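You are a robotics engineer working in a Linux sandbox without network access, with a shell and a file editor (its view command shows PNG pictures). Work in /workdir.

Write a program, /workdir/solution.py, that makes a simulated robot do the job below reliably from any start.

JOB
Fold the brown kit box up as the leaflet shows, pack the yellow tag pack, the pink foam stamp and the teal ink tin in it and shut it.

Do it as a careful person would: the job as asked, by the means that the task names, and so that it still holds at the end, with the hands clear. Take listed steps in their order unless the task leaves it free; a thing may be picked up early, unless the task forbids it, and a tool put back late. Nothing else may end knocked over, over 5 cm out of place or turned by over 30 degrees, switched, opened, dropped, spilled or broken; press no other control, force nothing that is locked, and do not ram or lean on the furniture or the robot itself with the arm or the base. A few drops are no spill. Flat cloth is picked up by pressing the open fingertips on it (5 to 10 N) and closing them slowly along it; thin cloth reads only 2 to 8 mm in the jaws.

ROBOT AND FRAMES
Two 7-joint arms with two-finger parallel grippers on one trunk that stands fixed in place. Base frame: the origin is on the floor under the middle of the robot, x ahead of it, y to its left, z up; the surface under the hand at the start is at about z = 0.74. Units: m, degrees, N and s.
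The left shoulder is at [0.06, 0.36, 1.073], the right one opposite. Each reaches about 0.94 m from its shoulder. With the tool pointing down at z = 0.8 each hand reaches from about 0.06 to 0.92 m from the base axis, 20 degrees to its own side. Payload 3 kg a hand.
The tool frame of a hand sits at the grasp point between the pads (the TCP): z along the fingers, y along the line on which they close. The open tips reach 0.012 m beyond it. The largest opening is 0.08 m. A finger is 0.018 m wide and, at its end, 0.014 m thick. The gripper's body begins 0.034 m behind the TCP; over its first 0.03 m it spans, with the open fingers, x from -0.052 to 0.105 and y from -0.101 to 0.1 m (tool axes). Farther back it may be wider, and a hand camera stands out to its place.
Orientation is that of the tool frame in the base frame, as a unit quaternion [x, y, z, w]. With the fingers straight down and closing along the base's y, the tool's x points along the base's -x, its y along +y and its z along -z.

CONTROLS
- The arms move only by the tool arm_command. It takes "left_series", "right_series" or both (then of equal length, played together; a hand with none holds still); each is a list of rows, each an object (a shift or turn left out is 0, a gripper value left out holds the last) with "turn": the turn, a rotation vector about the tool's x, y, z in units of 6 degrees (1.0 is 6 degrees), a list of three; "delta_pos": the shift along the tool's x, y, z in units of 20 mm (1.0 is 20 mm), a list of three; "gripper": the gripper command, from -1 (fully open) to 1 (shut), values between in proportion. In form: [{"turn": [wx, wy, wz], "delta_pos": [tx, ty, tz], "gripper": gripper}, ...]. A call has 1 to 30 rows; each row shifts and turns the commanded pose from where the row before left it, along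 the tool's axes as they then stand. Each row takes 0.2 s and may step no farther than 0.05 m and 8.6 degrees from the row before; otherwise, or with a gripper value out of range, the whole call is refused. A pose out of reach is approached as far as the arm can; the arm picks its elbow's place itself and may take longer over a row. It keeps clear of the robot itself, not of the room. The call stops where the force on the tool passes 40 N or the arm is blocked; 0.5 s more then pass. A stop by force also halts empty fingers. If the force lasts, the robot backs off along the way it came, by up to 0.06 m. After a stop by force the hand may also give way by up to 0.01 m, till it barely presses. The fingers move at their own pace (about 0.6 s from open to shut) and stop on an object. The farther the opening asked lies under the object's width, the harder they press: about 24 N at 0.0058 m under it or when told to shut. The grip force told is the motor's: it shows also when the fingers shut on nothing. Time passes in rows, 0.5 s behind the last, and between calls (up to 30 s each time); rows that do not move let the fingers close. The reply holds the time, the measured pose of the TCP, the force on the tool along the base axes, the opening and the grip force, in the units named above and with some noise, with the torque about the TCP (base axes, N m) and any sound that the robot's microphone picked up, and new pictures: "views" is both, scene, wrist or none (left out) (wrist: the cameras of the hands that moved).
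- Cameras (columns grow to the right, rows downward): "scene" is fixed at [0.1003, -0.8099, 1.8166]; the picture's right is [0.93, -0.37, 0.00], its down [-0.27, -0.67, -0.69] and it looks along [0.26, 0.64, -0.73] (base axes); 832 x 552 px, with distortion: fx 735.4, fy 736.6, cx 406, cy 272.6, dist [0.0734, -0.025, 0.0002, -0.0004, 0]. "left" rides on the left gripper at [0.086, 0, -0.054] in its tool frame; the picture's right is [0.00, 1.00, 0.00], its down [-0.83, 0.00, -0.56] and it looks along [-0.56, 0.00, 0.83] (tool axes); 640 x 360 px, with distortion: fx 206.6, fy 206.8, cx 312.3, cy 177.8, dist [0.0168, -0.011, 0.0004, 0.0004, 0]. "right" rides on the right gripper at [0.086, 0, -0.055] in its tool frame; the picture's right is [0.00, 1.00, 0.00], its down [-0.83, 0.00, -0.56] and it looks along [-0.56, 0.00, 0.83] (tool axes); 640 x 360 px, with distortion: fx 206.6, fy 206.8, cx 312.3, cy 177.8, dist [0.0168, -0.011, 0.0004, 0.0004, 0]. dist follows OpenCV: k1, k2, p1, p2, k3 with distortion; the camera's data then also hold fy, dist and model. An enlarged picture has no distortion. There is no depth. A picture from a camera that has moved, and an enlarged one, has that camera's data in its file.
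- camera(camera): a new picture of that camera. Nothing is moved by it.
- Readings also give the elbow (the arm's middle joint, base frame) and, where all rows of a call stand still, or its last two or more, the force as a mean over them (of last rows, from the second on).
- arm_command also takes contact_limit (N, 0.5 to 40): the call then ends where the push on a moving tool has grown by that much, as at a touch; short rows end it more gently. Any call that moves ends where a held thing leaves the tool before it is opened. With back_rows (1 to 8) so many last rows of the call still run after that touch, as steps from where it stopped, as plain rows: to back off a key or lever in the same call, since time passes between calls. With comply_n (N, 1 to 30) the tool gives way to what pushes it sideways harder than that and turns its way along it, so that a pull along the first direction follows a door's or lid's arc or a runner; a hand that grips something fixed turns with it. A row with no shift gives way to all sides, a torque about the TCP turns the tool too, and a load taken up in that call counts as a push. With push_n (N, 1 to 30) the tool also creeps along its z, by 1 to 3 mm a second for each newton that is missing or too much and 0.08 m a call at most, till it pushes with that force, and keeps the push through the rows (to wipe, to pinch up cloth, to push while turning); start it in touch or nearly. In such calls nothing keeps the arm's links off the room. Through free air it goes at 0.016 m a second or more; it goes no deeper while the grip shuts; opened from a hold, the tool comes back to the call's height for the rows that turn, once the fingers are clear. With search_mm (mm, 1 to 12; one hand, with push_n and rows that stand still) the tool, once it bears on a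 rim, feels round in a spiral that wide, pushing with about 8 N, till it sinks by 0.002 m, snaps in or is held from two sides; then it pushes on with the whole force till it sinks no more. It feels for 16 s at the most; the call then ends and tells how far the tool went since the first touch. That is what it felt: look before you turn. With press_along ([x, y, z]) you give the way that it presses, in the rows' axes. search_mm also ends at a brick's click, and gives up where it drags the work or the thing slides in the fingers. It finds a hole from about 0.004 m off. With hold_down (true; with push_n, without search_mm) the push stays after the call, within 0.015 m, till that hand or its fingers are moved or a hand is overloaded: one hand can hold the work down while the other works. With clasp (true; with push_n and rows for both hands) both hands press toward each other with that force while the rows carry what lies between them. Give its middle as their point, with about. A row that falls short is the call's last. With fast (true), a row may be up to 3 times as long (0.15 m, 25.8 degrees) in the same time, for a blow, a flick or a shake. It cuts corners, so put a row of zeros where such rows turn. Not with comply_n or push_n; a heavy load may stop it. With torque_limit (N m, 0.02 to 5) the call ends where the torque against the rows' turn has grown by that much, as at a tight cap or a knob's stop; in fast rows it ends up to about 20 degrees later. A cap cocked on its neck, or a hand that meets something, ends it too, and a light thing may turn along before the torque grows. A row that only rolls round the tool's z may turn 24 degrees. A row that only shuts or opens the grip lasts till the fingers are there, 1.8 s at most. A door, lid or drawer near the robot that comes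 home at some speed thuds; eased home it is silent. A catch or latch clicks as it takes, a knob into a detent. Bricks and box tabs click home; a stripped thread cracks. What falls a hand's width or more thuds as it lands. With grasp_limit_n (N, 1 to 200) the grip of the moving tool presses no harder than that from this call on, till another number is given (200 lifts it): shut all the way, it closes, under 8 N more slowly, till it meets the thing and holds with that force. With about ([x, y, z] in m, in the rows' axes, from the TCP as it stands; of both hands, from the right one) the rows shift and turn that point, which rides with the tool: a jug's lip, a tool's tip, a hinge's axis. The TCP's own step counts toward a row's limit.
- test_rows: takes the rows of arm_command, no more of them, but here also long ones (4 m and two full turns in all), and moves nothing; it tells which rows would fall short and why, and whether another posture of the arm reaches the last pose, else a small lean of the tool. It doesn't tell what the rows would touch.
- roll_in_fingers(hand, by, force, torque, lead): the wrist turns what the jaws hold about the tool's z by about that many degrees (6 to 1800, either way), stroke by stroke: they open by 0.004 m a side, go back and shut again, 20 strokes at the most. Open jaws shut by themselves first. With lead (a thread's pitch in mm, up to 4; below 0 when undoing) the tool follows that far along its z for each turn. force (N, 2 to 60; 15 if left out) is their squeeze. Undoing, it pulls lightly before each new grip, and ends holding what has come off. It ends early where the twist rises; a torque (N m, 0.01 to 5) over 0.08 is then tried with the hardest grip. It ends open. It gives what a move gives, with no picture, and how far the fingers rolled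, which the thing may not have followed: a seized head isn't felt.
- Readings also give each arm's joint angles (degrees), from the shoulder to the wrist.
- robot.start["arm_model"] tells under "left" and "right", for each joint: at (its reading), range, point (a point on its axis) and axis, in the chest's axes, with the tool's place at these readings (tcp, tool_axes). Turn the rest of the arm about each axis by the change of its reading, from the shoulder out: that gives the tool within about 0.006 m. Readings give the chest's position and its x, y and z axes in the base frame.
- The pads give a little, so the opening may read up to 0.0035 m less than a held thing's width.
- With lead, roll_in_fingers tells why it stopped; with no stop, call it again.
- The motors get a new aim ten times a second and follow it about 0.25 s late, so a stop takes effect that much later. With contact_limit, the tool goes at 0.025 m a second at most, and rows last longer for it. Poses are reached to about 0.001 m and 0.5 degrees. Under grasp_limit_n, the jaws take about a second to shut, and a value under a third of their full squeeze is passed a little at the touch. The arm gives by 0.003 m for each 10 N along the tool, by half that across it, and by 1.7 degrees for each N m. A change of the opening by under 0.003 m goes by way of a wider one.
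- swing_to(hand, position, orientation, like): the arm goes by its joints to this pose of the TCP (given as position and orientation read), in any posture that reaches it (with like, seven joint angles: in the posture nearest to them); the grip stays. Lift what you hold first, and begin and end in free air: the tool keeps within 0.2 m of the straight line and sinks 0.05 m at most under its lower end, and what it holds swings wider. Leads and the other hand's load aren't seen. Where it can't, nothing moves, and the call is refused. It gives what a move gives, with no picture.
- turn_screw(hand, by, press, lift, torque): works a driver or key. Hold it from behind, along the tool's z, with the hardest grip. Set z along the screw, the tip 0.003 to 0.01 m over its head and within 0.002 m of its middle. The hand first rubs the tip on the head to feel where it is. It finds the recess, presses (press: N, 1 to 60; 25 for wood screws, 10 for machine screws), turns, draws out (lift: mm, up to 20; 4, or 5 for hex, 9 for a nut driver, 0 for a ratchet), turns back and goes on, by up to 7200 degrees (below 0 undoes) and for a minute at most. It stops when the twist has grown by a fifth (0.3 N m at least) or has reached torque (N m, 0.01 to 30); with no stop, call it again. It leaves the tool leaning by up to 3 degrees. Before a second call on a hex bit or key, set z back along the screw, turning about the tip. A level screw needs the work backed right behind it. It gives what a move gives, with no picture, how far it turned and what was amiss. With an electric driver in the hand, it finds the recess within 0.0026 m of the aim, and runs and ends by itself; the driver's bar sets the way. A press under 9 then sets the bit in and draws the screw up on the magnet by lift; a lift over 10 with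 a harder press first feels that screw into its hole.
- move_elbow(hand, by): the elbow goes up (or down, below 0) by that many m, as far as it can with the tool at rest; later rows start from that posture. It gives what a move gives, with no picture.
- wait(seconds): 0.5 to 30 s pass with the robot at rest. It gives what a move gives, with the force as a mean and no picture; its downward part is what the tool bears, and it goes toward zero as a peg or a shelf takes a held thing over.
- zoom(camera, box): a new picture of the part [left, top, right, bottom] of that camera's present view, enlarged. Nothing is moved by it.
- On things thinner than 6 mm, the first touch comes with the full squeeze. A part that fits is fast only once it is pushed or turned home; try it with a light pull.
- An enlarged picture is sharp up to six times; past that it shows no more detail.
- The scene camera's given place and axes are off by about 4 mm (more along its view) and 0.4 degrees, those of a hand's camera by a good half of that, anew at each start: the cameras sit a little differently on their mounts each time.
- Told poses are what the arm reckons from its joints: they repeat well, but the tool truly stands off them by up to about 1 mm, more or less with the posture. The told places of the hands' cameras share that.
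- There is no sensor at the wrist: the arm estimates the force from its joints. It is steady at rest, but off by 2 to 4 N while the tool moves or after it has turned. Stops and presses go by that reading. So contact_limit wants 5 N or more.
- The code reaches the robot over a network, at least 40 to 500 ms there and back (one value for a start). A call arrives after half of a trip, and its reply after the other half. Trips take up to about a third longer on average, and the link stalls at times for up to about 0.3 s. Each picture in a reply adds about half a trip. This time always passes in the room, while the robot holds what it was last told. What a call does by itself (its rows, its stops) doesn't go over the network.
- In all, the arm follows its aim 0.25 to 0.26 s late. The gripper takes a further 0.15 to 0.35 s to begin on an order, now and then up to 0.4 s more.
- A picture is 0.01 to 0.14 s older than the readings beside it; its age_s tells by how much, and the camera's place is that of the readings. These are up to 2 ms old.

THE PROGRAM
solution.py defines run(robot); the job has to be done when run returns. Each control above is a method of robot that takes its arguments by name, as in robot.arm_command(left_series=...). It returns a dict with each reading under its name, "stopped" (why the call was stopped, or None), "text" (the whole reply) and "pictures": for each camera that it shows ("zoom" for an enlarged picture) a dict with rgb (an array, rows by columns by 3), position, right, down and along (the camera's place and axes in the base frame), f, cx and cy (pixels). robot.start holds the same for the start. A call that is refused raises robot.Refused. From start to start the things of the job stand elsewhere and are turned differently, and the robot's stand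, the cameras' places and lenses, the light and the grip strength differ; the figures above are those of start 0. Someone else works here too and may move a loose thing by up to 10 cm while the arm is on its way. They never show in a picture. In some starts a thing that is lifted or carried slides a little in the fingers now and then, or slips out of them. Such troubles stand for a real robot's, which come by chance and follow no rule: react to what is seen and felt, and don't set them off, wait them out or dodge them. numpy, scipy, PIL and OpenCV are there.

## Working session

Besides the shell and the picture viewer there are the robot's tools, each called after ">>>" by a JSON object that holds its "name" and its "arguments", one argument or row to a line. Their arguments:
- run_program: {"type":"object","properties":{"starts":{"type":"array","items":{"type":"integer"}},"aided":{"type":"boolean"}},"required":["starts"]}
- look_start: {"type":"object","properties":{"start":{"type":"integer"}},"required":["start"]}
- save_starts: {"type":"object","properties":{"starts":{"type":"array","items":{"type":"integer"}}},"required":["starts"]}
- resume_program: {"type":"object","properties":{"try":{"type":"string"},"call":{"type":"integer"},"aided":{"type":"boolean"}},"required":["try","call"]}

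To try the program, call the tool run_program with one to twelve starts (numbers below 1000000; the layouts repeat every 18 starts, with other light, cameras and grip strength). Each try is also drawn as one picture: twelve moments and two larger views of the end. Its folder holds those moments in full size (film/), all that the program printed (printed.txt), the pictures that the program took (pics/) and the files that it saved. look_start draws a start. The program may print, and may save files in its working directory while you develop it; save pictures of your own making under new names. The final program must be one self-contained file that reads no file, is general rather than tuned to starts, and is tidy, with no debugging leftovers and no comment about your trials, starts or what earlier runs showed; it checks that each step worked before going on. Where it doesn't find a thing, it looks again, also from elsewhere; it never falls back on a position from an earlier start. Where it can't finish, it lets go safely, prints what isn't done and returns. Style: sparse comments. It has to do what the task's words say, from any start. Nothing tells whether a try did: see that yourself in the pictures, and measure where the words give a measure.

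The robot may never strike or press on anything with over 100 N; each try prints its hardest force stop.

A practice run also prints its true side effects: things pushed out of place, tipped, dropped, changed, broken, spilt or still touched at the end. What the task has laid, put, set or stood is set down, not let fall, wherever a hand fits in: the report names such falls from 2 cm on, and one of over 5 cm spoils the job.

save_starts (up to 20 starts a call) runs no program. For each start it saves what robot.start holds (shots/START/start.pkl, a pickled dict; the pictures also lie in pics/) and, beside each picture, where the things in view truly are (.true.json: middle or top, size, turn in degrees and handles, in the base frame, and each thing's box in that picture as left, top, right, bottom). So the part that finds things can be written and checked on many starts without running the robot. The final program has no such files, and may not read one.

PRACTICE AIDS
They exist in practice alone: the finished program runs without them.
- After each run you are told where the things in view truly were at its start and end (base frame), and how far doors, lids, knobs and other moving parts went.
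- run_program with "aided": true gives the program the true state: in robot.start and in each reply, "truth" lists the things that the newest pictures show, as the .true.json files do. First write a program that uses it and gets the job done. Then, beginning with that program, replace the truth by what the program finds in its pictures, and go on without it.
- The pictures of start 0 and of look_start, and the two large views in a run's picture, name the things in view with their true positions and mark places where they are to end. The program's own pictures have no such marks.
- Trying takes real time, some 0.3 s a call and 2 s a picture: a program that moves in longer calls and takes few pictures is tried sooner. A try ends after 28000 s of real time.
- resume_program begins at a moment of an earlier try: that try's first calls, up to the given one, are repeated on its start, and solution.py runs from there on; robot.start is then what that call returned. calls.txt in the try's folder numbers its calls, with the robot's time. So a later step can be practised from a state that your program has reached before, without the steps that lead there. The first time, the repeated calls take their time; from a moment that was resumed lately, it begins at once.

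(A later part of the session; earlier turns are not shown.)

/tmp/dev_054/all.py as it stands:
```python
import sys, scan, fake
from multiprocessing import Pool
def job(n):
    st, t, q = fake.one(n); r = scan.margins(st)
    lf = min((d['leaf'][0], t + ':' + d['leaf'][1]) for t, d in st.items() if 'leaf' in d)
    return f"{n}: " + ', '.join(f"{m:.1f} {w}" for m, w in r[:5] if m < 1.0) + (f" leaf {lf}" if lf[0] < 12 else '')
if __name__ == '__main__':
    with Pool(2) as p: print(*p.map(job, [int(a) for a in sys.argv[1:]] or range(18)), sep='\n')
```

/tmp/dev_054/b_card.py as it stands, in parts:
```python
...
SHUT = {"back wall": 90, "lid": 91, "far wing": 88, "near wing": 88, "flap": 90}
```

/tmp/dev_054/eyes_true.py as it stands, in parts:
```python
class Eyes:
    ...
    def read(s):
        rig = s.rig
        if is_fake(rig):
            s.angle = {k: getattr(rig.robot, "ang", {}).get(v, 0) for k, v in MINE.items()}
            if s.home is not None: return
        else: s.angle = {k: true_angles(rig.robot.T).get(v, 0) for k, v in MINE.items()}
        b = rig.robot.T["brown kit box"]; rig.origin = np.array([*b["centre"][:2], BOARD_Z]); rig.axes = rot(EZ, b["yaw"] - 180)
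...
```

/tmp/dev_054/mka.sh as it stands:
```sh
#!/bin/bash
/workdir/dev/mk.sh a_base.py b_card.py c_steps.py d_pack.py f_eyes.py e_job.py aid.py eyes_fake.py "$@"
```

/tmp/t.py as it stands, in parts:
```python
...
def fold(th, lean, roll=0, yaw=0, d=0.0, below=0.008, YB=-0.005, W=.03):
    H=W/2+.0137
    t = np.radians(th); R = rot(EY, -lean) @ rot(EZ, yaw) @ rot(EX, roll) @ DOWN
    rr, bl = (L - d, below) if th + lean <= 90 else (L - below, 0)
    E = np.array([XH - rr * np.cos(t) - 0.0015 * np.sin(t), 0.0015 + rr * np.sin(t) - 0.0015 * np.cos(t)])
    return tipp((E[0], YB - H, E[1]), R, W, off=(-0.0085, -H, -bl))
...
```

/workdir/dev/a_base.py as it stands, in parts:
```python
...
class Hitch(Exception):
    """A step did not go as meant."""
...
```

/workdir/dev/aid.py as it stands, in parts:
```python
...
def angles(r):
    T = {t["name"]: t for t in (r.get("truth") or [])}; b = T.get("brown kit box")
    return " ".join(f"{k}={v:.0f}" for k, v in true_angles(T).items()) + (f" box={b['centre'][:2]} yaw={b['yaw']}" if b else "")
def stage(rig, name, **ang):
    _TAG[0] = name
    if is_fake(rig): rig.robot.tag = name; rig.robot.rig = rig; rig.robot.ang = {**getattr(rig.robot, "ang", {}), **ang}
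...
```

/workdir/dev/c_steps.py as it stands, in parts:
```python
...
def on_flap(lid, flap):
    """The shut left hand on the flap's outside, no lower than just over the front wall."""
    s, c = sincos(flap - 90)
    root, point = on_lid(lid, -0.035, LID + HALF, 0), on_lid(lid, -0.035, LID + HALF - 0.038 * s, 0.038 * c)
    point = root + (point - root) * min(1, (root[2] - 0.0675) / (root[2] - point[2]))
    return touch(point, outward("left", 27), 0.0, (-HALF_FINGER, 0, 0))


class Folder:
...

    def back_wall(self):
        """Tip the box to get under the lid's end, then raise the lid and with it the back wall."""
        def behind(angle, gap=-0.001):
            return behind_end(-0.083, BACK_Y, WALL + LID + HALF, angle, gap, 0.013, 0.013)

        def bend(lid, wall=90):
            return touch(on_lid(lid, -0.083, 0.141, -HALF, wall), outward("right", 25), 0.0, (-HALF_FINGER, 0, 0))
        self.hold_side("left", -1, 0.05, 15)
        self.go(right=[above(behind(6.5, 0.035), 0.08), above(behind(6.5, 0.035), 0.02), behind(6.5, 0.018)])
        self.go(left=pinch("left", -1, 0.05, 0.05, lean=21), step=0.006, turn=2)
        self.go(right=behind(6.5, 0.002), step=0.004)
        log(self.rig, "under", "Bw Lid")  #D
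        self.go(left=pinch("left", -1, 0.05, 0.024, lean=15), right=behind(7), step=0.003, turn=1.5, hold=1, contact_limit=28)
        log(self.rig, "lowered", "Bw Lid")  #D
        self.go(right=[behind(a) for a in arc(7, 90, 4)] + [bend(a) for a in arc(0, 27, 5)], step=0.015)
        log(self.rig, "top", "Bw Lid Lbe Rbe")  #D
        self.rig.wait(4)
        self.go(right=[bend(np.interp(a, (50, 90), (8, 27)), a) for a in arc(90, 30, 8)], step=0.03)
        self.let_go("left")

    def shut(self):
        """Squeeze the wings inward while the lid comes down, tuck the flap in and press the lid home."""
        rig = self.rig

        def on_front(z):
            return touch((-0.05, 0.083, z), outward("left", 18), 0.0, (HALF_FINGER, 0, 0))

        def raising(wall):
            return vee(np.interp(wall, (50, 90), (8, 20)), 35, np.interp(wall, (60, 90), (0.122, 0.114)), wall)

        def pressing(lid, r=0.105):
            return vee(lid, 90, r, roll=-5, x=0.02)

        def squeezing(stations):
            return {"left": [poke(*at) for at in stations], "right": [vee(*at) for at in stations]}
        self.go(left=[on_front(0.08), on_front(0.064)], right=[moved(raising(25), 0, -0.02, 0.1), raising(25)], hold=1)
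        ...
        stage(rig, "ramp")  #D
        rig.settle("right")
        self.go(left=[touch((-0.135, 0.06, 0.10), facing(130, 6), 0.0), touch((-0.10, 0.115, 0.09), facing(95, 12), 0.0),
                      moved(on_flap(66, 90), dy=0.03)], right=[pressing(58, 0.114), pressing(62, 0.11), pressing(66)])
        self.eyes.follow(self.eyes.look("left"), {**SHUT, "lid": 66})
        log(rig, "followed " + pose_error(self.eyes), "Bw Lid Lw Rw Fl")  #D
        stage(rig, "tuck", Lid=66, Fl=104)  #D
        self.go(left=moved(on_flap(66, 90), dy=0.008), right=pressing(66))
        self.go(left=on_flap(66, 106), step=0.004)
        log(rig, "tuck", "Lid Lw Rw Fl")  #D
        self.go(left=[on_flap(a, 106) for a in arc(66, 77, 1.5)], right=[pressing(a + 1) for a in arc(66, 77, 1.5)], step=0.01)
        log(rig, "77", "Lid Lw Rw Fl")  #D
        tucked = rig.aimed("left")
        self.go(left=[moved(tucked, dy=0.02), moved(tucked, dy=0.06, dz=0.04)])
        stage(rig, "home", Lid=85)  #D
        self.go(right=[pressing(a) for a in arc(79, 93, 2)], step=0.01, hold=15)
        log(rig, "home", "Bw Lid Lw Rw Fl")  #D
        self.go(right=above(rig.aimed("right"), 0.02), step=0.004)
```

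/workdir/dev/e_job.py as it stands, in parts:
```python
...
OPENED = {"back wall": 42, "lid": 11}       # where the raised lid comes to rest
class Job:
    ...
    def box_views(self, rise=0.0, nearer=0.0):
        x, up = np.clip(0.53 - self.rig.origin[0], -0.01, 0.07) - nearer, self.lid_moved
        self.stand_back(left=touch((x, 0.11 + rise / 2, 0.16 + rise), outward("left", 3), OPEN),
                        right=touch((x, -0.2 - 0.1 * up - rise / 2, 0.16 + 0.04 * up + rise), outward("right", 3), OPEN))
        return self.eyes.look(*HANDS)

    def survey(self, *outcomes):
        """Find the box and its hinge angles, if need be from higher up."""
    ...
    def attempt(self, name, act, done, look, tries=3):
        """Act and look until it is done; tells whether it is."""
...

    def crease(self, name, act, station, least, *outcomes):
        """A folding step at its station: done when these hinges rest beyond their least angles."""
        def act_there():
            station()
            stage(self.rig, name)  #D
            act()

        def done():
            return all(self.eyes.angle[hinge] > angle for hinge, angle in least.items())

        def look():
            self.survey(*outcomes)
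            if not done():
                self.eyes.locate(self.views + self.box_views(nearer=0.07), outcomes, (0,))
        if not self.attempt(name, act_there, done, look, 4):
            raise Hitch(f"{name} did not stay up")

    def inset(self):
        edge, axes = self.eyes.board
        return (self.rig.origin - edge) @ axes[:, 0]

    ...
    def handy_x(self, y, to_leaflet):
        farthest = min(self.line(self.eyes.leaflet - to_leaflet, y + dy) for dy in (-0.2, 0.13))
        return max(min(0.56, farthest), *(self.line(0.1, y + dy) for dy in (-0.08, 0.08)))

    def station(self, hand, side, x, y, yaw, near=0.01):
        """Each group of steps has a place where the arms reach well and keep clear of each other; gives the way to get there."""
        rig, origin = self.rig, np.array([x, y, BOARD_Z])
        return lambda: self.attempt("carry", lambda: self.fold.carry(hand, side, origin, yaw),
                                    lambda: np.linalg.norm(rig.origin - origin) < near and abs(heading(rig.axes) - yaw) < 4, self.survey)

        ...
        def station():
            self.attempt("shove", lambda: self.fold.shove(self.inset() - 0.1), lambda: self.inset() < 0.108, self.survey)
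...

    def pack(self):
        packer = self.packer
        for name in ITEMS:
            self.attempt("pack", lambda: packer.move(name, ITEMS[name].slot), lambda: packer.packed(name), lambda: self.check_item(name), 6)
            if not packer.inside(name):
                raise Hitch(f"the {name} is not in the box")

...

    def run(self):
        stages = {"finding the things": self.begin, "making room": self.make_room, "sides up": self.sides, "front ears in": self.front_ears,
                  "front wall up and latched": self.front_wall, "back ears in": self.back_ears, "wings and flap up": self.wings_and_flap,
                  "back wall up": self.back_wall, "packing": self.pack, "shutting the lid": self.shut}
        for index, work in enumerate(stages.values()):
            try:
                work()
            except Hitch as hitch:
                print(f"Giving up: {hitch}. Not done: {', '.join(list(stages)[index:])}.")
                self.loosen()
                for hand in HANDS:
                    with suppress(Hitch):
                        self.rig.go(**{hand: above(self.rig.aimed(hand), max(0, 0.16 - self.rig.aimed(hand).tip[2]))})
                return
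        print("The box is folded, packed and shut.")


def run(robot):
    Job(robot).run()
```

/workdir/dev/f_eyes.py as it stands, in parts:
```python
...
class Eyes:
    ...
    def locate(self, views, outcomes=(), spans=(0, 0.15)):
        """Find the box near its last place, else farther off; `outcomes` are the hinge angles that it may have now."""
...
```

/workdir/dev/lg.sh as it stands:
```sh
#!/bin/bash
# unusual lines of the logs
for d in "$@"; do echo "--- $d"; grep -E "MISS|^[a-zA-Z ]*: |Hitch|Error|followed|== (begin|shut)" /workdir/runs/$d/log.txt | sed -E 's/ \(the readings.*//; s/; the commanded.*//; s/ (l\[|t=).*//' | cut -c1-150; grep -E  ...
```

```bash
cd /workdir/dev; export OMP_NUM_THREADS=1; python3 - <<'E'
s=open('c_steps.py').read()
s=s.replace("on_flap(66, 106)","on_flap(66, 108)").replace("on_flap(a, 106)","on_flap(a, 108)")
open('c_steps.py','w').write(s)
s=open('e_job.py').read()
a=s.index("    def crease(self"); b=s.index("    def inset(self)")
s=s[:a]+'''    def crease(self, name, act, station, least, *outcomes):
        """A folding step at its station: done when these hinges rest beyond their least angles."""
        def act_there():
            station()
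            stage(self.rig, name)  #D
            act()

        def done():
            return all(self.eyes.angle[hinge] > angle for hinge, angle in least.items())

        def look():
            self.survey(*outcomes)
            if not done():
                self.eyes.locate(self.views + self.box_views(nearer=0.07), outcomes, (0,))
        if not self.attempt(name, act_there, done, look, 5):
            raise Hitch(f"the step '{name}' did not hold")

'''+s[b:]
a=s.index("    def back_wall(self)"); b=s.index("    def pack(self)")
s=s[:a]+'''    def lid_station(self, near):
        y = max(self.home_y - 0.14, -0.075)
        return self.station("left", -1, self.handy_x(y, 0.182), y, 3, near)

    def back_wall(self):
        def act():
            self.lid_moved = True
            self.fold.back_wall()
        self.crease("back wall", act, self.lid_station(0.01), {"back wall": 25}, OPENED)

'''+s[b:]
a=s.index("    def shut(self)"); b=s.index("    def run(self)")
s=s[:a]+'''    def shut(self):
        def act():
            if self.eyes.angle["lid"] > 30:
                raise Hitch("the lid is half shut")
            self.fold.shut()
        self.crease("shut", act, self.lid_station(0.025), {"back wall": 82, "lid": 85, "far wing": 60, "near wing": 60}, SHUT, OPENED, {"back wall": 70, "lid": 40})

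'''+s[b:]
open('e_job.py','w').write(s)
E
./mka.sh; python3 all.py 2>&1 | cut -c1-100 | grep -v "^[0-9]*:  leaf (9"
```

```text
0: 0.2 backwa:arm, 0.4 pack:wall, 0.7 backea:rq4 leaf (7, 'back ears:rbody')
2: 0.3 backwa:arm, 0.6 pack:lq4, 0.7 backea:rq4 leaf (4, 'back ears:rbody')
4:  leaf (8, 'front ears:lbody')
6: 0.6 pack:wall, 0.6 backwa:arm, 0.9 pack:lq4 leaf (9, 'shove:rblock')
7: 0.7 backwa:arm, 0.9 backea:rq4 leaf (9, 'shove:rblock')
9: 0.8 start:wall leaf (9, 'shove:rblock')
10: 0.6 start:wall leaf (9, 'shove:rblock')
13: 0.3 backwa:arm leaf (9, 'shove:rblock')
14: 0.7 pack:wall leaf (9, 'shove:rblock')
17: 0.8 start:wall leaf (5, 'back ears:rbody')
```

>>> {"name": "run_program", "arguments": {
  "starts": [22,24,29,30,33,28,18,26],
  "aided": true
}}

```text
start 22: the program ran to its end; ended at 587 s after 328 calls; force stops 0; side effects: none; picture: runs/059_start22/film.png
truly, at the start (base frame, m): brown kit box middle [0.574, 0.065, 0.747], turned -178.0 degrees; yellow tag pack middle [0.58, 0.321, 0.755], turned -101.0 degrees; brown kit box inside top [0.574, 0.064, 0.749], turned -178.0 degrees; pink foam stamp middle [0.692, 0.357, 0.756], turned 76.0 degrees; teal ink tin middle [0.592, 0.48, 0.756], turned 78.0 degrees; brown kit box right side middle [0.455, 0.061, 0.747], turned to 0.0 degrees (shut 90.0, open 0.0); brown kit box right back ear middle [0.459, -0.046, 0.747], turned to 0.0 degrees (shut 90.0, open 0.0); brown kit box right front ear middle [0.452, 0.169, 0.747], turned to -0.0 degrees (shut 90.0, open 0.0); brown kit box back wall middle [0.577, -0.043, 0.747], turned to -0.0 degrees (shut 90.0, open 0.0); brown kit box front wall middle [0.57, 0.174, 0.747], turned to -0.0 degrees (shut 90.0, open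 0.0); brown kit box wall top middle [0.569, 0.203, 0.747], turned to -0.0 degrees (shut 90.0, open 0.0); black work board middle [0.664, 0.047, 0.743], turned -88.0 degrees; brown kit box right lid wing middle [0.474, -0.153, 0.747], turned to 0.0 degrees (shut 90.0, open 0.0); brown kit box inner wall middle [0.568, 0.233, 0.747], turned to -0.0 degrees (shut 90.0, open 0.0); brown kit box left side middle [0.692, 0.07, 0.747], turned to 0.0 degrees (shut 90.0, open 0.0); brown kit box lid middle [0.581, -0.146, 0.747], turned to 0.0 degrees (shut 90.0, open 0.0)
truly, at the end (base frame, m): brown kit box wall top middle [0.555, 0.009, 0.801], turned to 81.3 degrees (shut 90.0, open 0.0); brown kit box front wall middle [0.554, 0.012, 0.774], turned to 89.5 degrees (shut 90.0, open 0.0); brown kit box inner wall middle [0.555, 0.005, 0.775], turned to 97.8 degrees (shut 90.0, open 0.0); brown kit box lid flap middle [0.555, 0.0, 0.772], turned to 92.4 degrees (shut 90.0, open 0.0); brown kit box lid middle [0.562, -0.074, 0.797], turned to 92.0 degrees (shut 90.0, open 0.0); brown kit box right side middle [0.47, -0.078, 0.774], turned to 89.9 degrees (shut 90.0, open 0.0); brown kit box left lid wing middle [0.649, -0.064, 0.777], turned to 88.0 degrees (shut 90.0, open 0.0); brown kit box left side middle [0.653, -0.061, 0.774], turned to 89.6 degrees (shut 90.0, open 0.0); black work board middle [0.665, 0.047, 0.743], turned -88.0 degrees; brown kit box back wall middle [0.569, -0.151, 0.774], turned to 90.5 degrees (shut 90.0, open 0.0); leaflet middle [0.836, 0.053, 0.879], turned -88.0 degrees; yellow t-shirt middle [0.751, -0.689, 0.773], its own corners (two of the hem, then the upper outer ends) [[0.841, -0.658, 0.75], [0.759, -0.651, 0.741], [0.68, -0.619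, 0.745], [0.787, -0.775, 0.741]], the middle of its top edge [0.67, -0.727, 0.754], 20% lying open
truly, parts that move: brown kit box right side turns from 90 (shut) to 0 (open) degrees: 0 at the start, -4.1 to 147.5 on the way, 89.9 at the end; brown kit box right back ear turns from 90 (shut) to 0 (open) degrees: 0 at the start, -30.3 to 156.3 on the way, 90.3 at the end; brown kit box right front ear turns from 90 (shut) to 0 (open) degrees: -0 at the start, -30.4 to 150.5 on the way, 89.6 at the end; brown kit box back wall turns from 90 (shut) to 0 (open) degrees: -0 at the start, -5.2 to 90.5 on the way, 90.5 at the end; brown kit box front wall turns from 90 (shut) to 0 (open) degrees: -0 at the start, -0 to 90.6 on the way, 89.5 at the end; brown kit box wall top turns from 90 (shut) to 0 (open) degrees: -0 at the start, -0.1 to 97.6 on the way, 81.3 at the end; brown kit box right lid wing turns from 90 (shut) to 0 (open) degrees: 0 at the start, -6.9 to 110.4 on the way, 88.1 at the end; brown kit box inner wall turns from 90 (shut) to 0 (open) degrees: -0 at the start, -0 to 109.7 on the way, 97.8 at the end
END The box is folded, packed and shut. shut> call 328 Ls=90 Rs=90 Lfe=90 Rfe=90 Fw=90 Wt=81 Iw=98 Lbe=92 Rbe=90 Bw=90 Lid=92 Lw=88 Rw=88 Fl=92 box=[0.561, -0.07] yaw=-175.0

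start 24: the program ran to its end; ended at 692 s after 370 calls; force stops 0; side effects: none; picture: runs/059_start24/film.png
truly, at the start (base frame, m): brown kit box middle [0.546, 0.02, 0.747], turned -175.0 degrees; yellow tag pack middle [0.609, 0.274, 0.755], turned 179.0 degrees; brown kit box inside top [0.546, 0.019, 0.749], turned -175.0 degrees; pink foam stamp middle [0.512, 0.401, 0.756], turned -168.0 degrees; teal ink tin middle [0.414, 0.36, 0.756], turned -71.0 degrees; black work board middle [0.637, 0.007, 0.743], turned -85.0 degrees; brown kit box left side middle [0.663, 0.031, 0.747], turned to 0.0 degrees (shut 90.0, open 0.0); leaflet middle [0.808, 0.022, 0.879], turned -85.0 degrees; brown kit box back wall middle [0.555, -0.088, 0.747], turned to -0.0 degrees (shut 90.0, open 0.0); brown kit box left back ear middle [0.673, -0.077, 0.747], turned to 0.0 degrees (shut 90.0, open 0.0); brown kit box front wall middle [0.536, 0.128, 0.747], turned to -0.0 degrees (shut 90.0, open 0.0); brown kit box left front ear middle [0.654, 0.138, 0.747], turned to -0.0 degrees (shut 90.0, open 0.0); brown kit box wall top middle [0.534, 0.158, 0.747], turned to -0.0 degrees (shut 90.0, open 0.0); brown kit box right side middle [0.428, 0.01, 0.747], turned to 0.0 degrees (shut 90.0, open 0.0); brown kit box inner wall middle [0.531, 0.187, 0.747], turned to -0.0 degrees (shut 90.0, open 0.0); brown kit box right back ear middle [0.438, -0.097, 0.747], turned to 0.0 degrees (shut 90.0, open 0.0)
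truly, at the end (base frame, m): brown kit box wall top middle [0.531, 0.006, 0.801], turned to 85.5 degrees (shut 90.0, open 0.0); brown kit box front wall middle [0.531, 0.009, 0.774], turned to 89.5 degrees (shut 90.0, open 0.0); brown kit box inner wall middle [0.531, 0.002, 0.775], turned to 93.7 degrees (shut 90.0, open 0.0); brown kit box lid middle [0.537, -0.077, 0.797], turned to 92.0 degrees (shut 90.0, open 0.0); brown kit box right lid wing middle [0.45, -0.081, 0.777], turned to 88.1 degrees (shut 90.0, open 0.0); brown kit box right side middle [0.446, -0.079, 0.774], turned to 89.9 degrees (shut 90.0, open 0.0); brown kit box left side middle [0.628, -0.066, 0.774], turned to 89.7 degrees (shut 90.0, open 0.0); black work board middle [0.638, 0.007, 0.743], turned -85.0 degrees; brown kit box back wall middle [0.543, -0.154, 0.774], turned to 90.5 degrees (shut 90.0, open 0.0); leaflet middle [0.809, 0.022, 0.879], turned -85.0 degrees
truly, parts that move: brown kit box left side turns from 90 (shut) to 0 (open) degrees: 0 at the start, 0 to 146.2 on the way, 89.7 at the end; brown kit box back wall turns from 90 (shut) to 0 (open) degrees: -0 at the start, -5.9 to 90.5 on the way, 90.5 at the end; brown kit box left back ear turns from 90 (shut) to 0 (open) degrees: 0 at the start, -27.3 to 158.8 on the way, 91.8 at the end; brown kit box front wall turns from 90 (shut) to 0 (open) degrees: -0 at the start, -0 to 90.6 on the way, 89.5 at the end; brown kit box left front ear turns from 90 (shut) to 0 (open) degrees: -0 at the start, -27.3 to 143.1 on the way, 89.6 at the end; brown kit box wall top turns from 90 (shut) to 0 (open) degrees: -0 at the start, -0 to 97.8 on the way, 85.5 at the end; brown kit box right side turns from 90 (shut) to 0 (open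) degrees: 0 at the start, -4.8 to 150.4 on the way, 89.9 at the end; brown kit box inner wall turns from 90 (shut) to 0 (open) degrees: -0 at the start, -0 to 110.5 on the way, 93.7 at the end
END The box is folded, packed and shut. shut> call 370 Ls=90 Rs=90 Lfe=90 Rfe=90 Fw=90 Wt=86 Iw=94 Lbe=92 Rbe=92 Bw=88 Lid=92 Lw=88 Rw=88 Fl=92 box=[0.537, -0.072] yaw=-176.0

start 29: the program ran to its end; ended at 730 s after 351 calls; force stops 0; side effects: none; picture: runs/059_start29/film.png
truly, at the start (base frame, m): brown kit box middle [0.598, -0.097, 0.747], turned -175.0 degrees; yellow tag pack middle [0.485, 0.178, 0.755], turned -28.0 degrees; brown kit box inside top [0.598, -0.099, 0.749], turned -175.0 degrees; pink foam stamp middle [0.724, 0.192, 0.756], turned -90.0 degrees; teal ink tin middle [0.61, 0.147, 0.756], turned 97.0 degrees; brown kit box back wall middle [0.607, -0.205, 0.747], turned to -0.0 degrees (shut 90.0, open 0.0); brown kit box right back ear middle [0.49, -0.214, 0.747], turned to 0.0 degrees (shut 90.0, open 0.0); brown kit box right side middle [0.481, -0.107, 0.747], turned to 0.0 degrees (shut 90.0, open 0.0); brown kit box lid middle [0.616, -0.308, 0.747], turned to 0.0 degrees (shut 90.0, open 0.0); brown kit box right lid wing middle [0.509, -0.32, 0.747], turned to 0.0 degrees (shut 90.0, open 0.0); black work board middle [0.69, -0.111, 0.743], turned -85.0 degrees; brown kit box left back ear middle [0.725, -0.195, 0.747], turned to 0.0 degrees (shut 90.0, open 0.0); brown kit box left side middle [0.716, -0.087, 0.747], turned to 0.0 degrees (shut 90.0, open 0.0); brown kit box left lid wing middle [0.723, -0.302, 0.747], turned to 0.0 degrees (shut 90.0, open 0.0); brown kit box front wall middle [0.589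, 0.011, 0.747], turned to -0.0 degrees (shut 90.0, open 0.0); brown kit box right front ear middle [0.472, 0.0, 0.747], turned to -0.0 degrees (shut 90.0, open 0.0)
truly, at the end (base frame, m): brown kit box wall top middle [0.56, 0.005, 0.801], turned to 82.8 degrees (shut 90.0, open 0.0); brown kit box front wall middle [0.56, 0.008, 0.774], turned to 89.5 degrees (shut 90.0, open 0.0); brown kit box inner wall middle [0.561, 0.001, 0.775], turned to 96.3 degrees (shut 90.0, open 0.0); brown kit box lid middle [0.566, -0.078, 0.798], turned to 91.6 degrees (shut 90.0, open 0.0); brown kit box right lid wing middle [0.478, -0.081, 0.777], turned to 88.1 degrees (shut 90.0, open 0.0); brown kit box right side middle [0.474, -0.08, 0.774], turned to 90.0 degrees (shut 90.0, open 0.0); brown kit box left side middle [0.657, -0.067, 0.774], turned to 89.7 degrees (shut 90.0, open 0.0); brown kit box back wall middle [0.571, -0.155, 0.774], turned to 90.5 degrees (shut 90.0, open 0.0); black work board middle [0.69, -0.111, 0.743], turned -85.0 degrees; leaflet middle [0.861, -0.097, 0.879], turned -85.0 degrees
truly, parts that move: brown kit box back wall turns from 90 (shut) to 0 (open) degrees: -0 at the start, -5.3 to 90.5 on the way, 90.5 at the end; brown kit box right back ear turns from 90 (shut) to 0 (open) degrees: 0 at the start, -37.9 to 158.5 on the way, 92 at the end; brown kit box right side turns from 90 (shut) to 0 (open) degrees: 0 at the start, -5.4 to 149.3 on the way, 90 at the end; brown kit box lid turns from 90 (shut) to 0 (open) degrees: 0 at the start, -3.1 to 91.6 on the way, 91.6 at the end; brown kit box right lid wing turns from 90 (shut) to 0 (open) degrees: 0 at the start, -5.6 to 111.2 on the way, 88.1 at the end; brown kit box left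 back ear turns from 90 (shut) to 0 (open) degrees: 0 at the start, -25.9 to 160 on the way, 92.4 at the end; brown kit box left side turns from 90 (shut) to 0 (open) degrees: 0 at the start, 0 to 145.7 on the way, 89.7 at the end; brown kit box left lid wing turns from 90 (shut) to 0 (open) degrees: 0 at the start, 0 to 110.7 on the way, 88 at the end
END The box is folded, packed and shut. shut> call 351 Ls=90 Rs=90 Lfe=90 Rfe=90 Fw=90 Wt=83 Iw=96 Lbe=92 Rbe=92 Bw=90 Lid=92 Lw=88 Rw=88 Fl=93 box=[0.566, -0.074] yaw=-176.0

start 30: the program ran to its end; ended at 661 s after 328 calls; force stops 0; side effects: none; picture: runs/059_start30/film.png
truly, at the start (base frame, m): brown kit box middle [0.642, -0.054, 0.747], turned -178.0 degrees; yellow tag pack middle [0.657, 0.197, 0.755], turned 19.0 degrees; brown kit box inside top [0.642, -0.055, 0.749], turned -178.0 degrees; pink foam stamp middle [0.699, 0.357, 0.756], turned -65.0 degrees; teal ink tin middle [0.524, 0.249, 0.756], turned -128.0 degrees; brown kit box back wall middle [0.646, -0.162, 0.747], turned to -0.0 degrees (shut 90.0, open 0.0); brown kit box right side middle [0.524, -0.058, 0.747], turned to 0.0 degrees (shut 90.0, open 0.0); brown kit box right back ear middle [0.528, -0.165, 0.747], turned to 0.0 degrees (shut 90.0, open 0.0); black work board middle [0.733, -0.072, 0.743], turned -88.0 degrees; brown kit box left side middle [0.76, -0.049, 0.747], turned to 0.0 degrees (shut 90.0, open 0.0); brown kit box left back ear middle [0.764, -0.157, 0.747], turned to 0.0 degrees (shut 90.0, open 0.0); brown kit box front wall middle [0.638, 0.055, 0.747], turned to -0.0 degrees (shut 90.0, open 0.0); brown kit box lid middle [0.65, -0.265, 0.747], turned to 0.0 degrees (shut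 90.0, open 0.0); brown kit box right front ear middle [0.521, 0.05, 0.747], turned to -0.0 degrees (shut 90.0, open 0.0); brown kit box right lid wing middle [0.543, -0.272, 0.747], turned to 0.0 degrees (shut 90.0, open 0.0); brown kit box wall top middle [0.637, 0.084, 0.747], turned to -0.0 degrees (shut 90.0, open 0.0)
truly, at the end (base frame, m): brown kit box wall top middle [0.56, 0.004, 0.801], turned to 82.5 degrees (shut 90.0, open 0.0); brown kit box front wall middle [0.56, 0.008, 0.774], turned to 89.5 degrees (shut 90.0, open 0.0); brown kit box inner wall middle [0.56, 0.001, 0.775], turned to 96.7 degrees (shut 90.0, open 0.0); brown kit box lid middle [0.566, -0.079, 0.797], turned to 92.0 degrees (shut 90.0, open 0.0); brown kit box right side middle [0.474, -0.081, 0.774], turned to 89.9 degrees (shut 90.0, open 0.0); brown kit box left side middle [0.657, -0.067, 0.774], turned to 89.8 degrees (shut 90.0, open 0.0); brown kit box back wall middle [0.572, -0.155, 0.774], turned to 90.5 degrees (shut 90.0, open 0.0); black work board middle [0.734, -0.072, 0.743], turned -88.0 degrees; leaflet middle [0.905, -0.066, 0.879], turned -88.0 degrees
truly, parts that move: brown kit box back wall turns from 90 (shut) to 0 (open) degrees: -0 at the start, -5.1 to 90.5 on the way, 90.5 at the end; brown kit box right side turns from 90 (shut) to 0 (open) degrees: 0 at the start, -4.1 to 148.4 on the way, 89.9 at the end; brown kit box right back ear turns from 90 (shut) to 0 (open) degrees: 0 at the start, -34.2 to 159 on the way, 92.3 at the end; brown kit box left side turns from 90 (shut) to 0 (open) degrees: 0 at the start, 0 to 146.7 on the way, 89.8 at the end; brown kit box left back ear turns from 90 (shut) to 0 (open) degrees: 0 at the start, -27.9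 to 159.7 on the way, 92.2 at the end; brown kit box front wall turns from 90 (shut) to 0 (open) degrees: -0 at the start, -0.1 to 90.6 on the way, 89.5 at the end; brown kit box lid turns from 90 (shut) to 0 (open) degrees: 0 at the start, -2.9 to 92 on the way, 92 at the end; brown kit box right front ear turns from 90 (shut) to 0 (open) degrees: -0 at the start, -34.3 to 148.9 on the way, 89.6 at the end
END The box is folded, packed and shut. shut> call 328 Ls=90 Rs=90 Lfe=90 Rfe=90 Fw=90 Wt=82 Iw=97 Lbe=92 Rbe=92 Bw=90 Lid=92 Lw=88 Rw=88 Fl=93 box=[0.566, -0.074] yaw=-176.0

start 33: the program ran to its end; ended at 580 s after 338 calls; force stops 0; side effects: none; picture: runs/059_start33/film.png
truly, at the start (base frame, m): brown kit box middle [0.628, -0.028, 0.747], turned -171.0 degrees; yellow tag pack middle [0.704, 0.322, 0.755], turned -138.0 degrees; brown kit box inside top [0.628, -0.029, 0.749], turned -171.0 degrees; pink foam stamp middle [0.527, 0.199, 0.756], turned -180.0 degrees; teal ink tin middle [0.69, 0.219, 0.756], turned -160.0 degrees; brown kit box back wall middle [0.645, -0.135, 0.747], turned to -0.0 degrees (shut 90.0, open 0.0); brown kit box left back ear middle [0.761, -0.116, 0.747], turned to 0.0 degrees (shut 90.0, open 0.0); brown kit box lid middle [0.66, -0.236, 0.747], turned to 0.0 degrees (shut 90.0, open 0.0); black work board middle [0.72, -0.035, 0.743], turned -81.0 degrees; brown kit box right back ear middle [0.528, -0.152, 0.747], turned to 0.0 degrees (shut 90.0, open 0.0); brown kit box left lid wing middle [0.767, -0.223, 0.747], turned to 0.0 degrees (shut 90.0, open 0.0); brown kit box left side middle [0.745, -0.009, 0.747], turned to 0.0 degrees (shut 90.0, open 0.0); brown kit box right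 lid wing middle [0.555, -0.256, 0.747], turned to 0.0 degrees (shut 90.0, open 0.0); brown kit box right side middle [0.511, -0.046, 0.747], turned to 0.0 degrees (shut 90.0, open 0.0); leaflet middle [0.89, -0.009, 0.879], turned -81.0 degrees; brown kit box lid flap middle [0.676, -0.334, 0.747], turned to 0.0 degrees (shut 90.0, open 0.0)
truly, at the end (base frame, m): brown kit box wall top middle [0.554, 0.007, 0.801], turned to 81.7 degrees (shut 90.0, open 0.0); brown kit box front wall middle [0.553, 0.01, 0.774], turned to 89.5 degrees (shut 90.0, open 0.0); brown kit box inner wall middle [0.554, 0.003, 0.775], turned to 97.4 degrees (shut 90.0, open 0.0); brown kit box lid middle [0.561, -0.076, 0.797], turned to 91.9 degrees (shut 90.0, open 0.0); brown kit box right side middle [0.469, -0.079, 0.774], turned to 89.7 degrees (shut 90.0, open 0.0); brown kit box left side middle [0.652, -0.064, 0.774], turned to 89.7 degrees (shut 90.0, open 0.0); brown kit box back wall middle [0.567, -0.153, 0.774], turned to 90.5 degrees (shut 90.0, open 0.0); black work board middle [0.721, -0.035, 0.743], turned -81.0 degrees; leaflet middle [0.89, -0.009, 0.879], turned -81.0 degrees
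truly, parts that move: brown kit box back wall turns from 90 (shut) to 0 (open) degrees: -0 at the start, -0.2 to 90.5 on the way, 90.5 at the end; brown kit box left back ear turns from 90 (shut) to 0 (open) degrees: 0 at the start, -27.9 to 158.8 on the way, 91.2 at the end; brown kit box lid turns from 90 (shut) to 0 (open) degrees: 0 at the start, -3.6 to 91.9 on the way, 91.9 at the end; brown kit box right back ear turns from 90 (shut) to 0 (open) degrees: 0 at the start, -26.6 to 157.9 on the way, 91 at the end; brown kit box left lid wing turns from 90 (shut) to 0 (open) degrees: 0 at the start, 0 to 108.6 on the way, 88 at the end; brown kit box left side turns from 90 (shut) to 0 (open) degrees: 0 at the start, 0 to 146.5 on the way, 89.7 at the end; brown kit box right lid wing turns from 90 (shut) to 0 (open) degrees: 0 at the start, -6.1 to 110.3 on the way, 88 at the end; brown kit box right side turns from 90 (shut) to 0 (open) degrees: 0 at the start, -3.5 to 145.9 on the way, 89.7 at the end
END The box is folded, packed and shut. shut> call 338 Ls=90 Rs=90 Lfe=90 Rfe=90 Fw=90 Wt=82 Iw=97 Lbe=91 Rbe=91 Bw=90 Lid=92 Lw=88 Rw=88 Fl=92 box=[0.56, -0.072] yaw=-175.0

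start 28: the program ran to its end; ended at 600 s after 328 calls; force stops 0; side effects: none; picture: runs/059_start28/film.png
truly, at the start (base frame, m): brown kit box middle [0.601, -0.076, 0.747], turned -173.0 degrees; yellow tag pack middle [0.641, 0.295, 0.755], turned -25.0 degrees; brown kit box inside top [0.601, -0.077, 0.749], turned -173.0 degrees; pink foam stamp middle [0.406, 0.207, 0.756], turned 73.0 degrees; teal ink tin middle [0.45, 0.321, 0.756], turned -88.0 degrees; brown kit box right side middle [0.484, -0.091, 0.747], turned to 0.0 degrees (shut 90.0, open 0.0); brown kit box right front ear middle [0.47, 0.016, 0.747], turned to -0.0 degrees (shut 90.0, open 0.0); brown kit box right back ear middle [0.498, -0.198, 0.747], turned to 0.0 degrees (shut 90.0, open 0.0); brown kit box front wall middle [0.587, 0.032, 0.747], turned to -0.0 degrees (shut 90.0, open 0.0); brown kit box wall top middle [0.583, 0.061, 0.747], turned to -0.0 degrees (shut 90.0, open 0.0); brown kit box inner wall middle [0.58, 0.09, 0.747], turned to -0.0 degrees (shut 90.0, open 0.0); brown kit box back wall middle [0.615, -0.183, 0.747], turned to -0.0 degrees (shut 90.0, open 0.0); brown kit box right lid wing middle [0.522, -0.302, 0.747], turned to 0.0 degrees (shut 90.0, open 0.0); black work board middle [0.693, -0.086, 0.743], turned -83.0 degrees
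truly, at the end (base frame, m): brown kit box wall top middle [0.556, 0.001, 0.801], turned to 82.4 degrees (shut 90.0, open 0.0); brown kit box front wall middle [0.555, 0.004, 0.774], turned to 89.5 degrees (shut 90.0, open 0.0); brown kit box inner wall middle [0.556, -0.003, 0.775], turned to 96.8 degrees (shut 90.0, open 0.0); brown kit box lid middle [0.562, -0.082, 0.798], turned to 91.2 degrees (shut 90.0, open 0.0); brown kit box right side middle [0.471, -0.085, 0.774], turned to 89.9 degrees (shut 90.0, open 0.0); brown kit box left side middle [0.653, -0.07, 0.774], turned to 89.8 degrees (shut 90.0, open 0.0); brown kit box back wall middle [0.568, -0.158, 0.774], turned to 90.5 degrees (shut 90.0, open 0.0); black work board middle [0.694, -0.086, 0.743], turned -83.0 degrees; leaflet middle [0.864, -0.064, 0.879], turned -83.0 degrees
truly, parts that move: brown kit box right side turns from 90 (shut) to 0 (open) degrees: 0 at the start, -4.2 to 148.6 on the way, 89.9 at the end; brown kit box right front ear turns from 90 (shut) to 0 (open) degrees: -0 at the start, -35 to 148.4 on the way, 89.6 at the end; brown kit box right back ear turns from 90 (shut) to 0 (open) degrees: 0 at the start, -35 to 157.8 on the way, 91.1 at the end; brown kit box front wall turns from 90 (shut) to 0 (open) degrees: -0 at the start, -0 to 90.6 on the way, 89.5 at the end; brown kit box wall top turns from 90 (shut) to 0 (open) degrees: -0 at the start, -0.1 to 97.5 on the way, 82.4 at the end; brown kit box inner wall turns from 90 (shut) to 0 (open) degrees: -0 at the start, -0 to 109.7 on the way, 96.8 at the end; brown kit box back wall turns from 90 (shut) to 0 (open) degrees: -0 at the start, -0.1 to 90.5 on the way, 90.5 at the end; brown kit box right lid wing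 turns from 90 (shut) to 0 (open) degrees: 0 at the start, -6.1 to 111.1 on the way, 88.1 at the end
END The box is folded, packed and shut. shut> call 328 Ls=90 Rs=90 Lfe=90 Rfe=90 Fw=90 Wt=82 Iw=97 Lbe=93 Rbe=91 Bw=88 Lid=91 Lw=88 Rw=88 Fl=92 box=[0.562, -0.077] yaw=-175.0

start 18: the program ran to its end; ended at 756 s after 355 calls; force stops 0; side effects: none; picture: runs/059_start18/film.png
truly, at the start (base frame, m): brown kit box middle [0.525, -0.04, 0.747], turned 177.0 degrees; yellow tag pack middle [0.67, 0.307, 0.755], turned -99.0 degrees; brown kit box inside top [0.525, -0.041, 0.749], turned 177.0 degrees; pink foam stamp middle [0.393, 0.192, 0.756], turned 125.0 degrees; teal ink tin middle [0.519, 0.41, 0.755], turned 104.0 degrees; leaflet middle [0.785, -0.076, 0.879], turned -93.0 degrees; brown kit box left side middle [0.643, -0.046, 0.747], turned to 0.0 degrees (shut 90.0, open 0.0); black work board middle [0.614, -0.066, 0.743], turned -93.0 degrees; brown kit box left front ear middle [0.649, 0.061, 0.747], turned to -0.0 degrees (shut 90.0, open 0.0); brown kit box left back ear middle [0.637, -0.154, 0.747], turned to 0.0 degrees (shut 90.0, open 0.0); brown kit box front wall middle [0.531, 0.068, 0.747], turned to -0.0 degrees (shut 90.0, open 0.0); brown kit box wall top middle [0.533, 0.098, 0.747], turned to -0.0 degrees (shut 90.0, open 0.0); brown kit box back wall middle [0.519, -0.148, 0.747], turned to -0.0 degrees (shut 90.0, open 0.0); brown kit box inner wall middle [0.535, 0.128, 0.747], turned to 0.0 degrees (shut 90.0, open 0.0); brown kit box left lid wing middle [0.621, -0.26, 0.747], turned to 0.0 degrees (shut 90.0, open 0.0); brown kit box right side middle [0.407, -0.033, 0.747], turned to 0.0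 degrees (shut 90.0, open 0.0)
truly, at the end (base frame, m): brown kit box wall top middle [0.491, 0.005, 0.801], turned to 84.0 degrees (shut 90.0, open 0.0); brown kit box front wall middle [0.491, 0.009, 0.774], turned to 89.5 degrees (shut 90.0, open 0.0); brown kit box inner wall middle [0.492, 0.002, 0.775], turned to 95.2 degrees (shut 90.0, open 0.0); brown kit box lid middle [0.499, -0.077, 0.797], turned to 92.0 degrees (shut 90.0, open 0.0); brown kit box left lid wing middle [0.586, -0.066, 0.777], turned to 88.0 degrees (shut 90.0, open 0.0); brown kit box left side middle [0.59, -0.064, 0.774], turned to 89.8 degrees (shut 90.0, open 0.0); brown kit box right lid wing middle [0.412, -0.083, 0.777], turned to 88.1 degrees (shut 90.0, open 0.0); brown kit box right side middle [0.408, -0.082, 0.774], turned to 90.0 degrees (shut 90.0, open 0.0); black work board middle [0.615, -0.066, 0.743], turned -93.0 degrees; brown kit box back wall middle [0.507, -0.154, 0.774], turned to 90.5 degrees (shut 90.0, open 0.0); leaflet middle [0.786, -0.076, 0.879], turned -93.0 degrees
truly, parts that move: brown kit box left side turns from 90 (shut) to 0 (open) degrees: 0 at the start, 0 to 146.8 on the way, 89.8 at the end; brown kit box left front ear turns from 90 (shut) to 0 (open) degrees: -0 at the start, -27.9 to 142.6 on the way, 89.6 at the end; brown kit box left back ear turns from 90 (shut) to 0 (open) degrees: 0 at the start, -27.9 to 159.7 on the way, 92.2 at the end; brown kit box front wall turns from 90 (shut) to 0 (open) degrees: -0 at the start, -0 to 90.6 on the way, 89.5 at the end; brown kit box wall top turns from 90 (shut) to 0 (open) degrees: -0 at the start, -0.1 to 97.8 on the way, 84 at the end; brown kit box back wall turns from 90 (shut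) to 0 (open) degrees: -0 at the start, -5.2 to 90.5 on the way, 90.5 at the end; brown kit box inner wall turns from 90 (shut) to 0 (open) degrees: 0 at the start, 0 to 108 on the way, 95.2 at the end; brown kit box left lid wing turns from 90 (shut) to 0 (open) degrees: 0 at the start, 0 to 108.4 on the way, 88 at the end
END The box is folded, packed and shut. shut> call 355 Ls=90 Rs=90 Lfe=90 Rfe=90 Fw=90 Wt=84 Iw=95 Lbe=92 Rbe=91 Bw=88 Lid=92 Lw=88 Rw=88 Fl=93 box=[0.499, -0.073] yaw=-174.0

start 26: the program ran to its end; ended at 618 s after 375 calls; force stops 0; side effects: none; picture: runs/059_start26/film.png
truly, at the start (base frame, m): brown kit box middle [0.654, -0.009, 0.747], turned -170.0 degrees; yellow tag pack middle [0.696, 0.382, 0.755], turned -174.0 degrees; brown kit box inside top [0.654, -0.011, 0.749], turned -170.0 degrees; pink foam stamp middle [0.467, 0.268, 0.756], turned -74.0 degrees; teal ink tin middle [0.473, 0.146, 0.756], turned -2.0 degrees; brown kit box right side middle [0.538, -0.029, 0.747], turned to 0.0 degrees (shut 90.0, open 0.0); brown kit box inner wall middle [0.626, 0.156, 0.747], turned to -0.0 degrees (shut 90.0, open 0.0); brown kit box right back ear middle [0.556, -0.135, 0.747], turned to 0.0 degrees (shut 90.0, open 0.0); brown kit box right front ear middle [0.52, 0.078, 0.747], turned to -0.0 degrees (shut 90.0, open 0.0); brown kit box wall top middle [0.631, 0.127, 0.747], turned to -0.0 degrees (shut 90.0, open 0.0); brown kit box front wall middle [0.636, 0.098, 0.747], turned to -0.0 degrees (shut 90.0, open 0.0); brown kit box right lid wing middle [0.584, -0.238, 0.747], turned to 0.0 degrees (shut 90.0, open 0.0); brown kit box back wall middle [0.672, -0.116, 0.747], turned to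 -0.0 degrees (shut 90.0, open 0.0); brown kit box left front ear middle [0.753, 0.117, 0.747], turned to -0.0 degrees (shut 90.0, open 0.0); brown kit box lid middle [0.689, -0.217, 0.747], turned to 0.0 degrees (shut 90.0, open 0.0)
truly, at the end (base frame, m): brown kit box wall top middle [0.594, 0.006, 0.801], turned to 84.3 degrees (shut 90.0, open 0.0); brown kit box front wall middle [0.594, 0.009, 0.774], turned to 89.5 degrees (shut 90.0, open 0.0); brown kit box inner wall middle [0.594, 0.002, 0.775], turned to 94.8 degrees (shut 90.0, open 0.0); brown kit box lid middle [0.6, -0.077, 0.797], turned to 92.0 degrees (shut 90.0, open 0.0); brown kit box right side middle [0.509, -0.079, 0.774], turned to 89.9 degrees (shut 90.0, open 0.0); brown kit box left side middle [0.691, -0.065, 0.774], turned to 89.6 degrees (shut 90.0, open 0.0); brown kit box back wall middle [0.606, -0.153, 0.774], turned to 90.5 degrees (shut 90.0, open 0.0); black work board middle [0.747, -0.015, 0.743], turned -80.0 degrees; leaflet middle [0.916, 0.013, 0.879], turned -80.0 degrees; yellow t-shirt middle [0.751, -0.688, 0.773], its own corners (two of the hem, then the upper outer ends) [[0.841, -0.658, 0.75], [0.759, -0.651, 0.741], [0.68, -0.619, 0.745], [0.788, -0.774, 0.741]], the middle of its top edge [0.671, -0.727, 0.754], 20% lying open
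truly, parts that move: brown kit box right side turns from 90 (shut) to 0 (open) degrees: 0 at the start, -3.9 to 147.6 on the way, 89.9 at the end; brown kit box inner wall turns from 90 (shut) to 0 (open) degrees: -0 at the start, -0 to 110.6 on the way, 94.8 at the end; brown kit box right back ear turns from 90 (shut) to 0 (open) degrees: 0 at the start, -30.7 to 158.2 on the way, 91.1 at the end; brown kit box right front ear turns from 90 (shut) to 0 (open) degrees: -0 at the start, -30.8 to 147.6 on the way, 89.6 at the end; brown kit box wall top turns from 90 (shut) to 0 (open) degrees: -0 at the start, -0 to 97.5 on the way, 84.3 at the end; brown kit box front wall turns from 90 (shut) to 0 (open) degrees: -0 at the start, -0 to 90.6 on the way, 89.5 at the end; brown kit box right lid wing turns from 90 (shut) to 0 (open) degrees: 0 at the start, -5.8 to 111.8 on the way, 88.1 at the end; brown kit box back wall turns from 90 (shut) to 0 (open) degrees: -0 at the start, -5.7 to 90.5 on the way, 90.5 at the end
END The box is folded, packed and shut. shut> call 375 Ls=90 Rs=90 Lfe=90 Rfe=90 Fw=90 Wt=84 Iw=95 Lbe=93 Rbe=91 Bw=90 Lid=92 Lw=88 Rw=88 Fl=92 box=[0.6, -0.072] yaw=-176.0
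```

```bash
cd /workdir/dev; export OMP_NUM_THREADS=1; cp -r /workdir/dev /tmp/dev_059; ./lg.sh 059_start{22,24,29,30,33,28,18,26} | cut -c1-200
```

```text
--- 059_start22
6 == begin sup0.89 err-1.1,1.2,-0.0 
MISS 119 left [ 0.3 -0.7  4.6] [ 3. -1. -2.]
317 followed sup0.77 err-1.3,3.1,-0.2 
328 == shut sup0.64 err-1.2,1.5,-0.2 
pack  x3; sup0.64 sup0.71 
--- 059_start24
6 == begin sup0.87 err1.0,-1.0,-0.1 
360 followed sup0.77 err1.7,-0.1,0.1 
370 == shut sup0.60 err1.5,-1.1,0.2 
flap  x3; pack  x3; sup0.60 sup0.64 
--- 059_start29
6 == begin sup0.90 err0.3,0.2,0.0 
MISS 132 left [ 0.3 -0.6  4.4] [-2. -1.  3.]
340 followed sup0.45 err-0.0,1.9,-0.8 
351 == shut sup0.69 err0.5,0.8,-0.2 Fl:93~74
flap crease x2; pack  x3; sup0.45 sup0.68 
--- 059_start30
6 == begin sup0.89 err-0.6,0.3,-0.1 
park: stopped in row 12 (left hand): the held thing left the tool
317 followed sup0.74 err-0.0,1.8,0.2 Fl:93~88
328 == shut sup0.75 err-1.1,0.7,-0.1 
pack  x3; sup0.72 sup0.72 
--- 059_start33
6 == begin sup0.86 err-1.8,1.9,0.1 
MISS 24 left [3.4 1.9 1.2] [ 2.  0. -0.]
MISS 27 left [ 4.9 -0.   7.9] [ 2. -1. 11.]
MISS 123 left [ 0.8 -0.4  3.7] [-1. -0. -1.]
pack: the yellow tag pack is no longer there
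327 followed sup0.58 err-1.2,2.8,-0.3 Fl:75~89
338 == shut sup0.68 err-1.8,2.0,0.2 Fl:92~73
pack  x4; sup0.58 sup0.65 
--- 059_start28
6 == begin sup0.86 err-0.3,2.9,0.0 
317 followed sup0.41 err-0.3,3.2,-0.3 
328 == shut sup0.78 err0.5,3.1,0.4 
pack  x3; sup0.41 sup0.65 
--- 059_start18
6 == begin sup0.87 err-1.3,0.8,-0.0 
345 followed sup0.76 err-1.8,2.1,-0.1 Fl:93~87
355 == shut sup0.60 err-1.3,1.4,0.1 Fl:93~73
pack  x3; sup0.60 sup0.66 
--- 059_start26
6 == begin sup0.92 err-0.4,-0.5,0.0 
MISS 130 right [ 1.4 -0.3  3.5] [-0.  1.  0.]
MISS 149 left [ 0.7 -0.7  4. ] [ 2. -2. -2.]
MISS 286 left [ 0.7 -0.5  5.9] [-0. -0.  0.]
pack: stopped in row 4 (left hand): the held thing left the tool
364 followed sup0.58 err-0.8,1.5,0.2 
375 == shut sup0.69 err0.2,-0.1,-0.2 
pack  x4; sup0.58 sup0.68 
```

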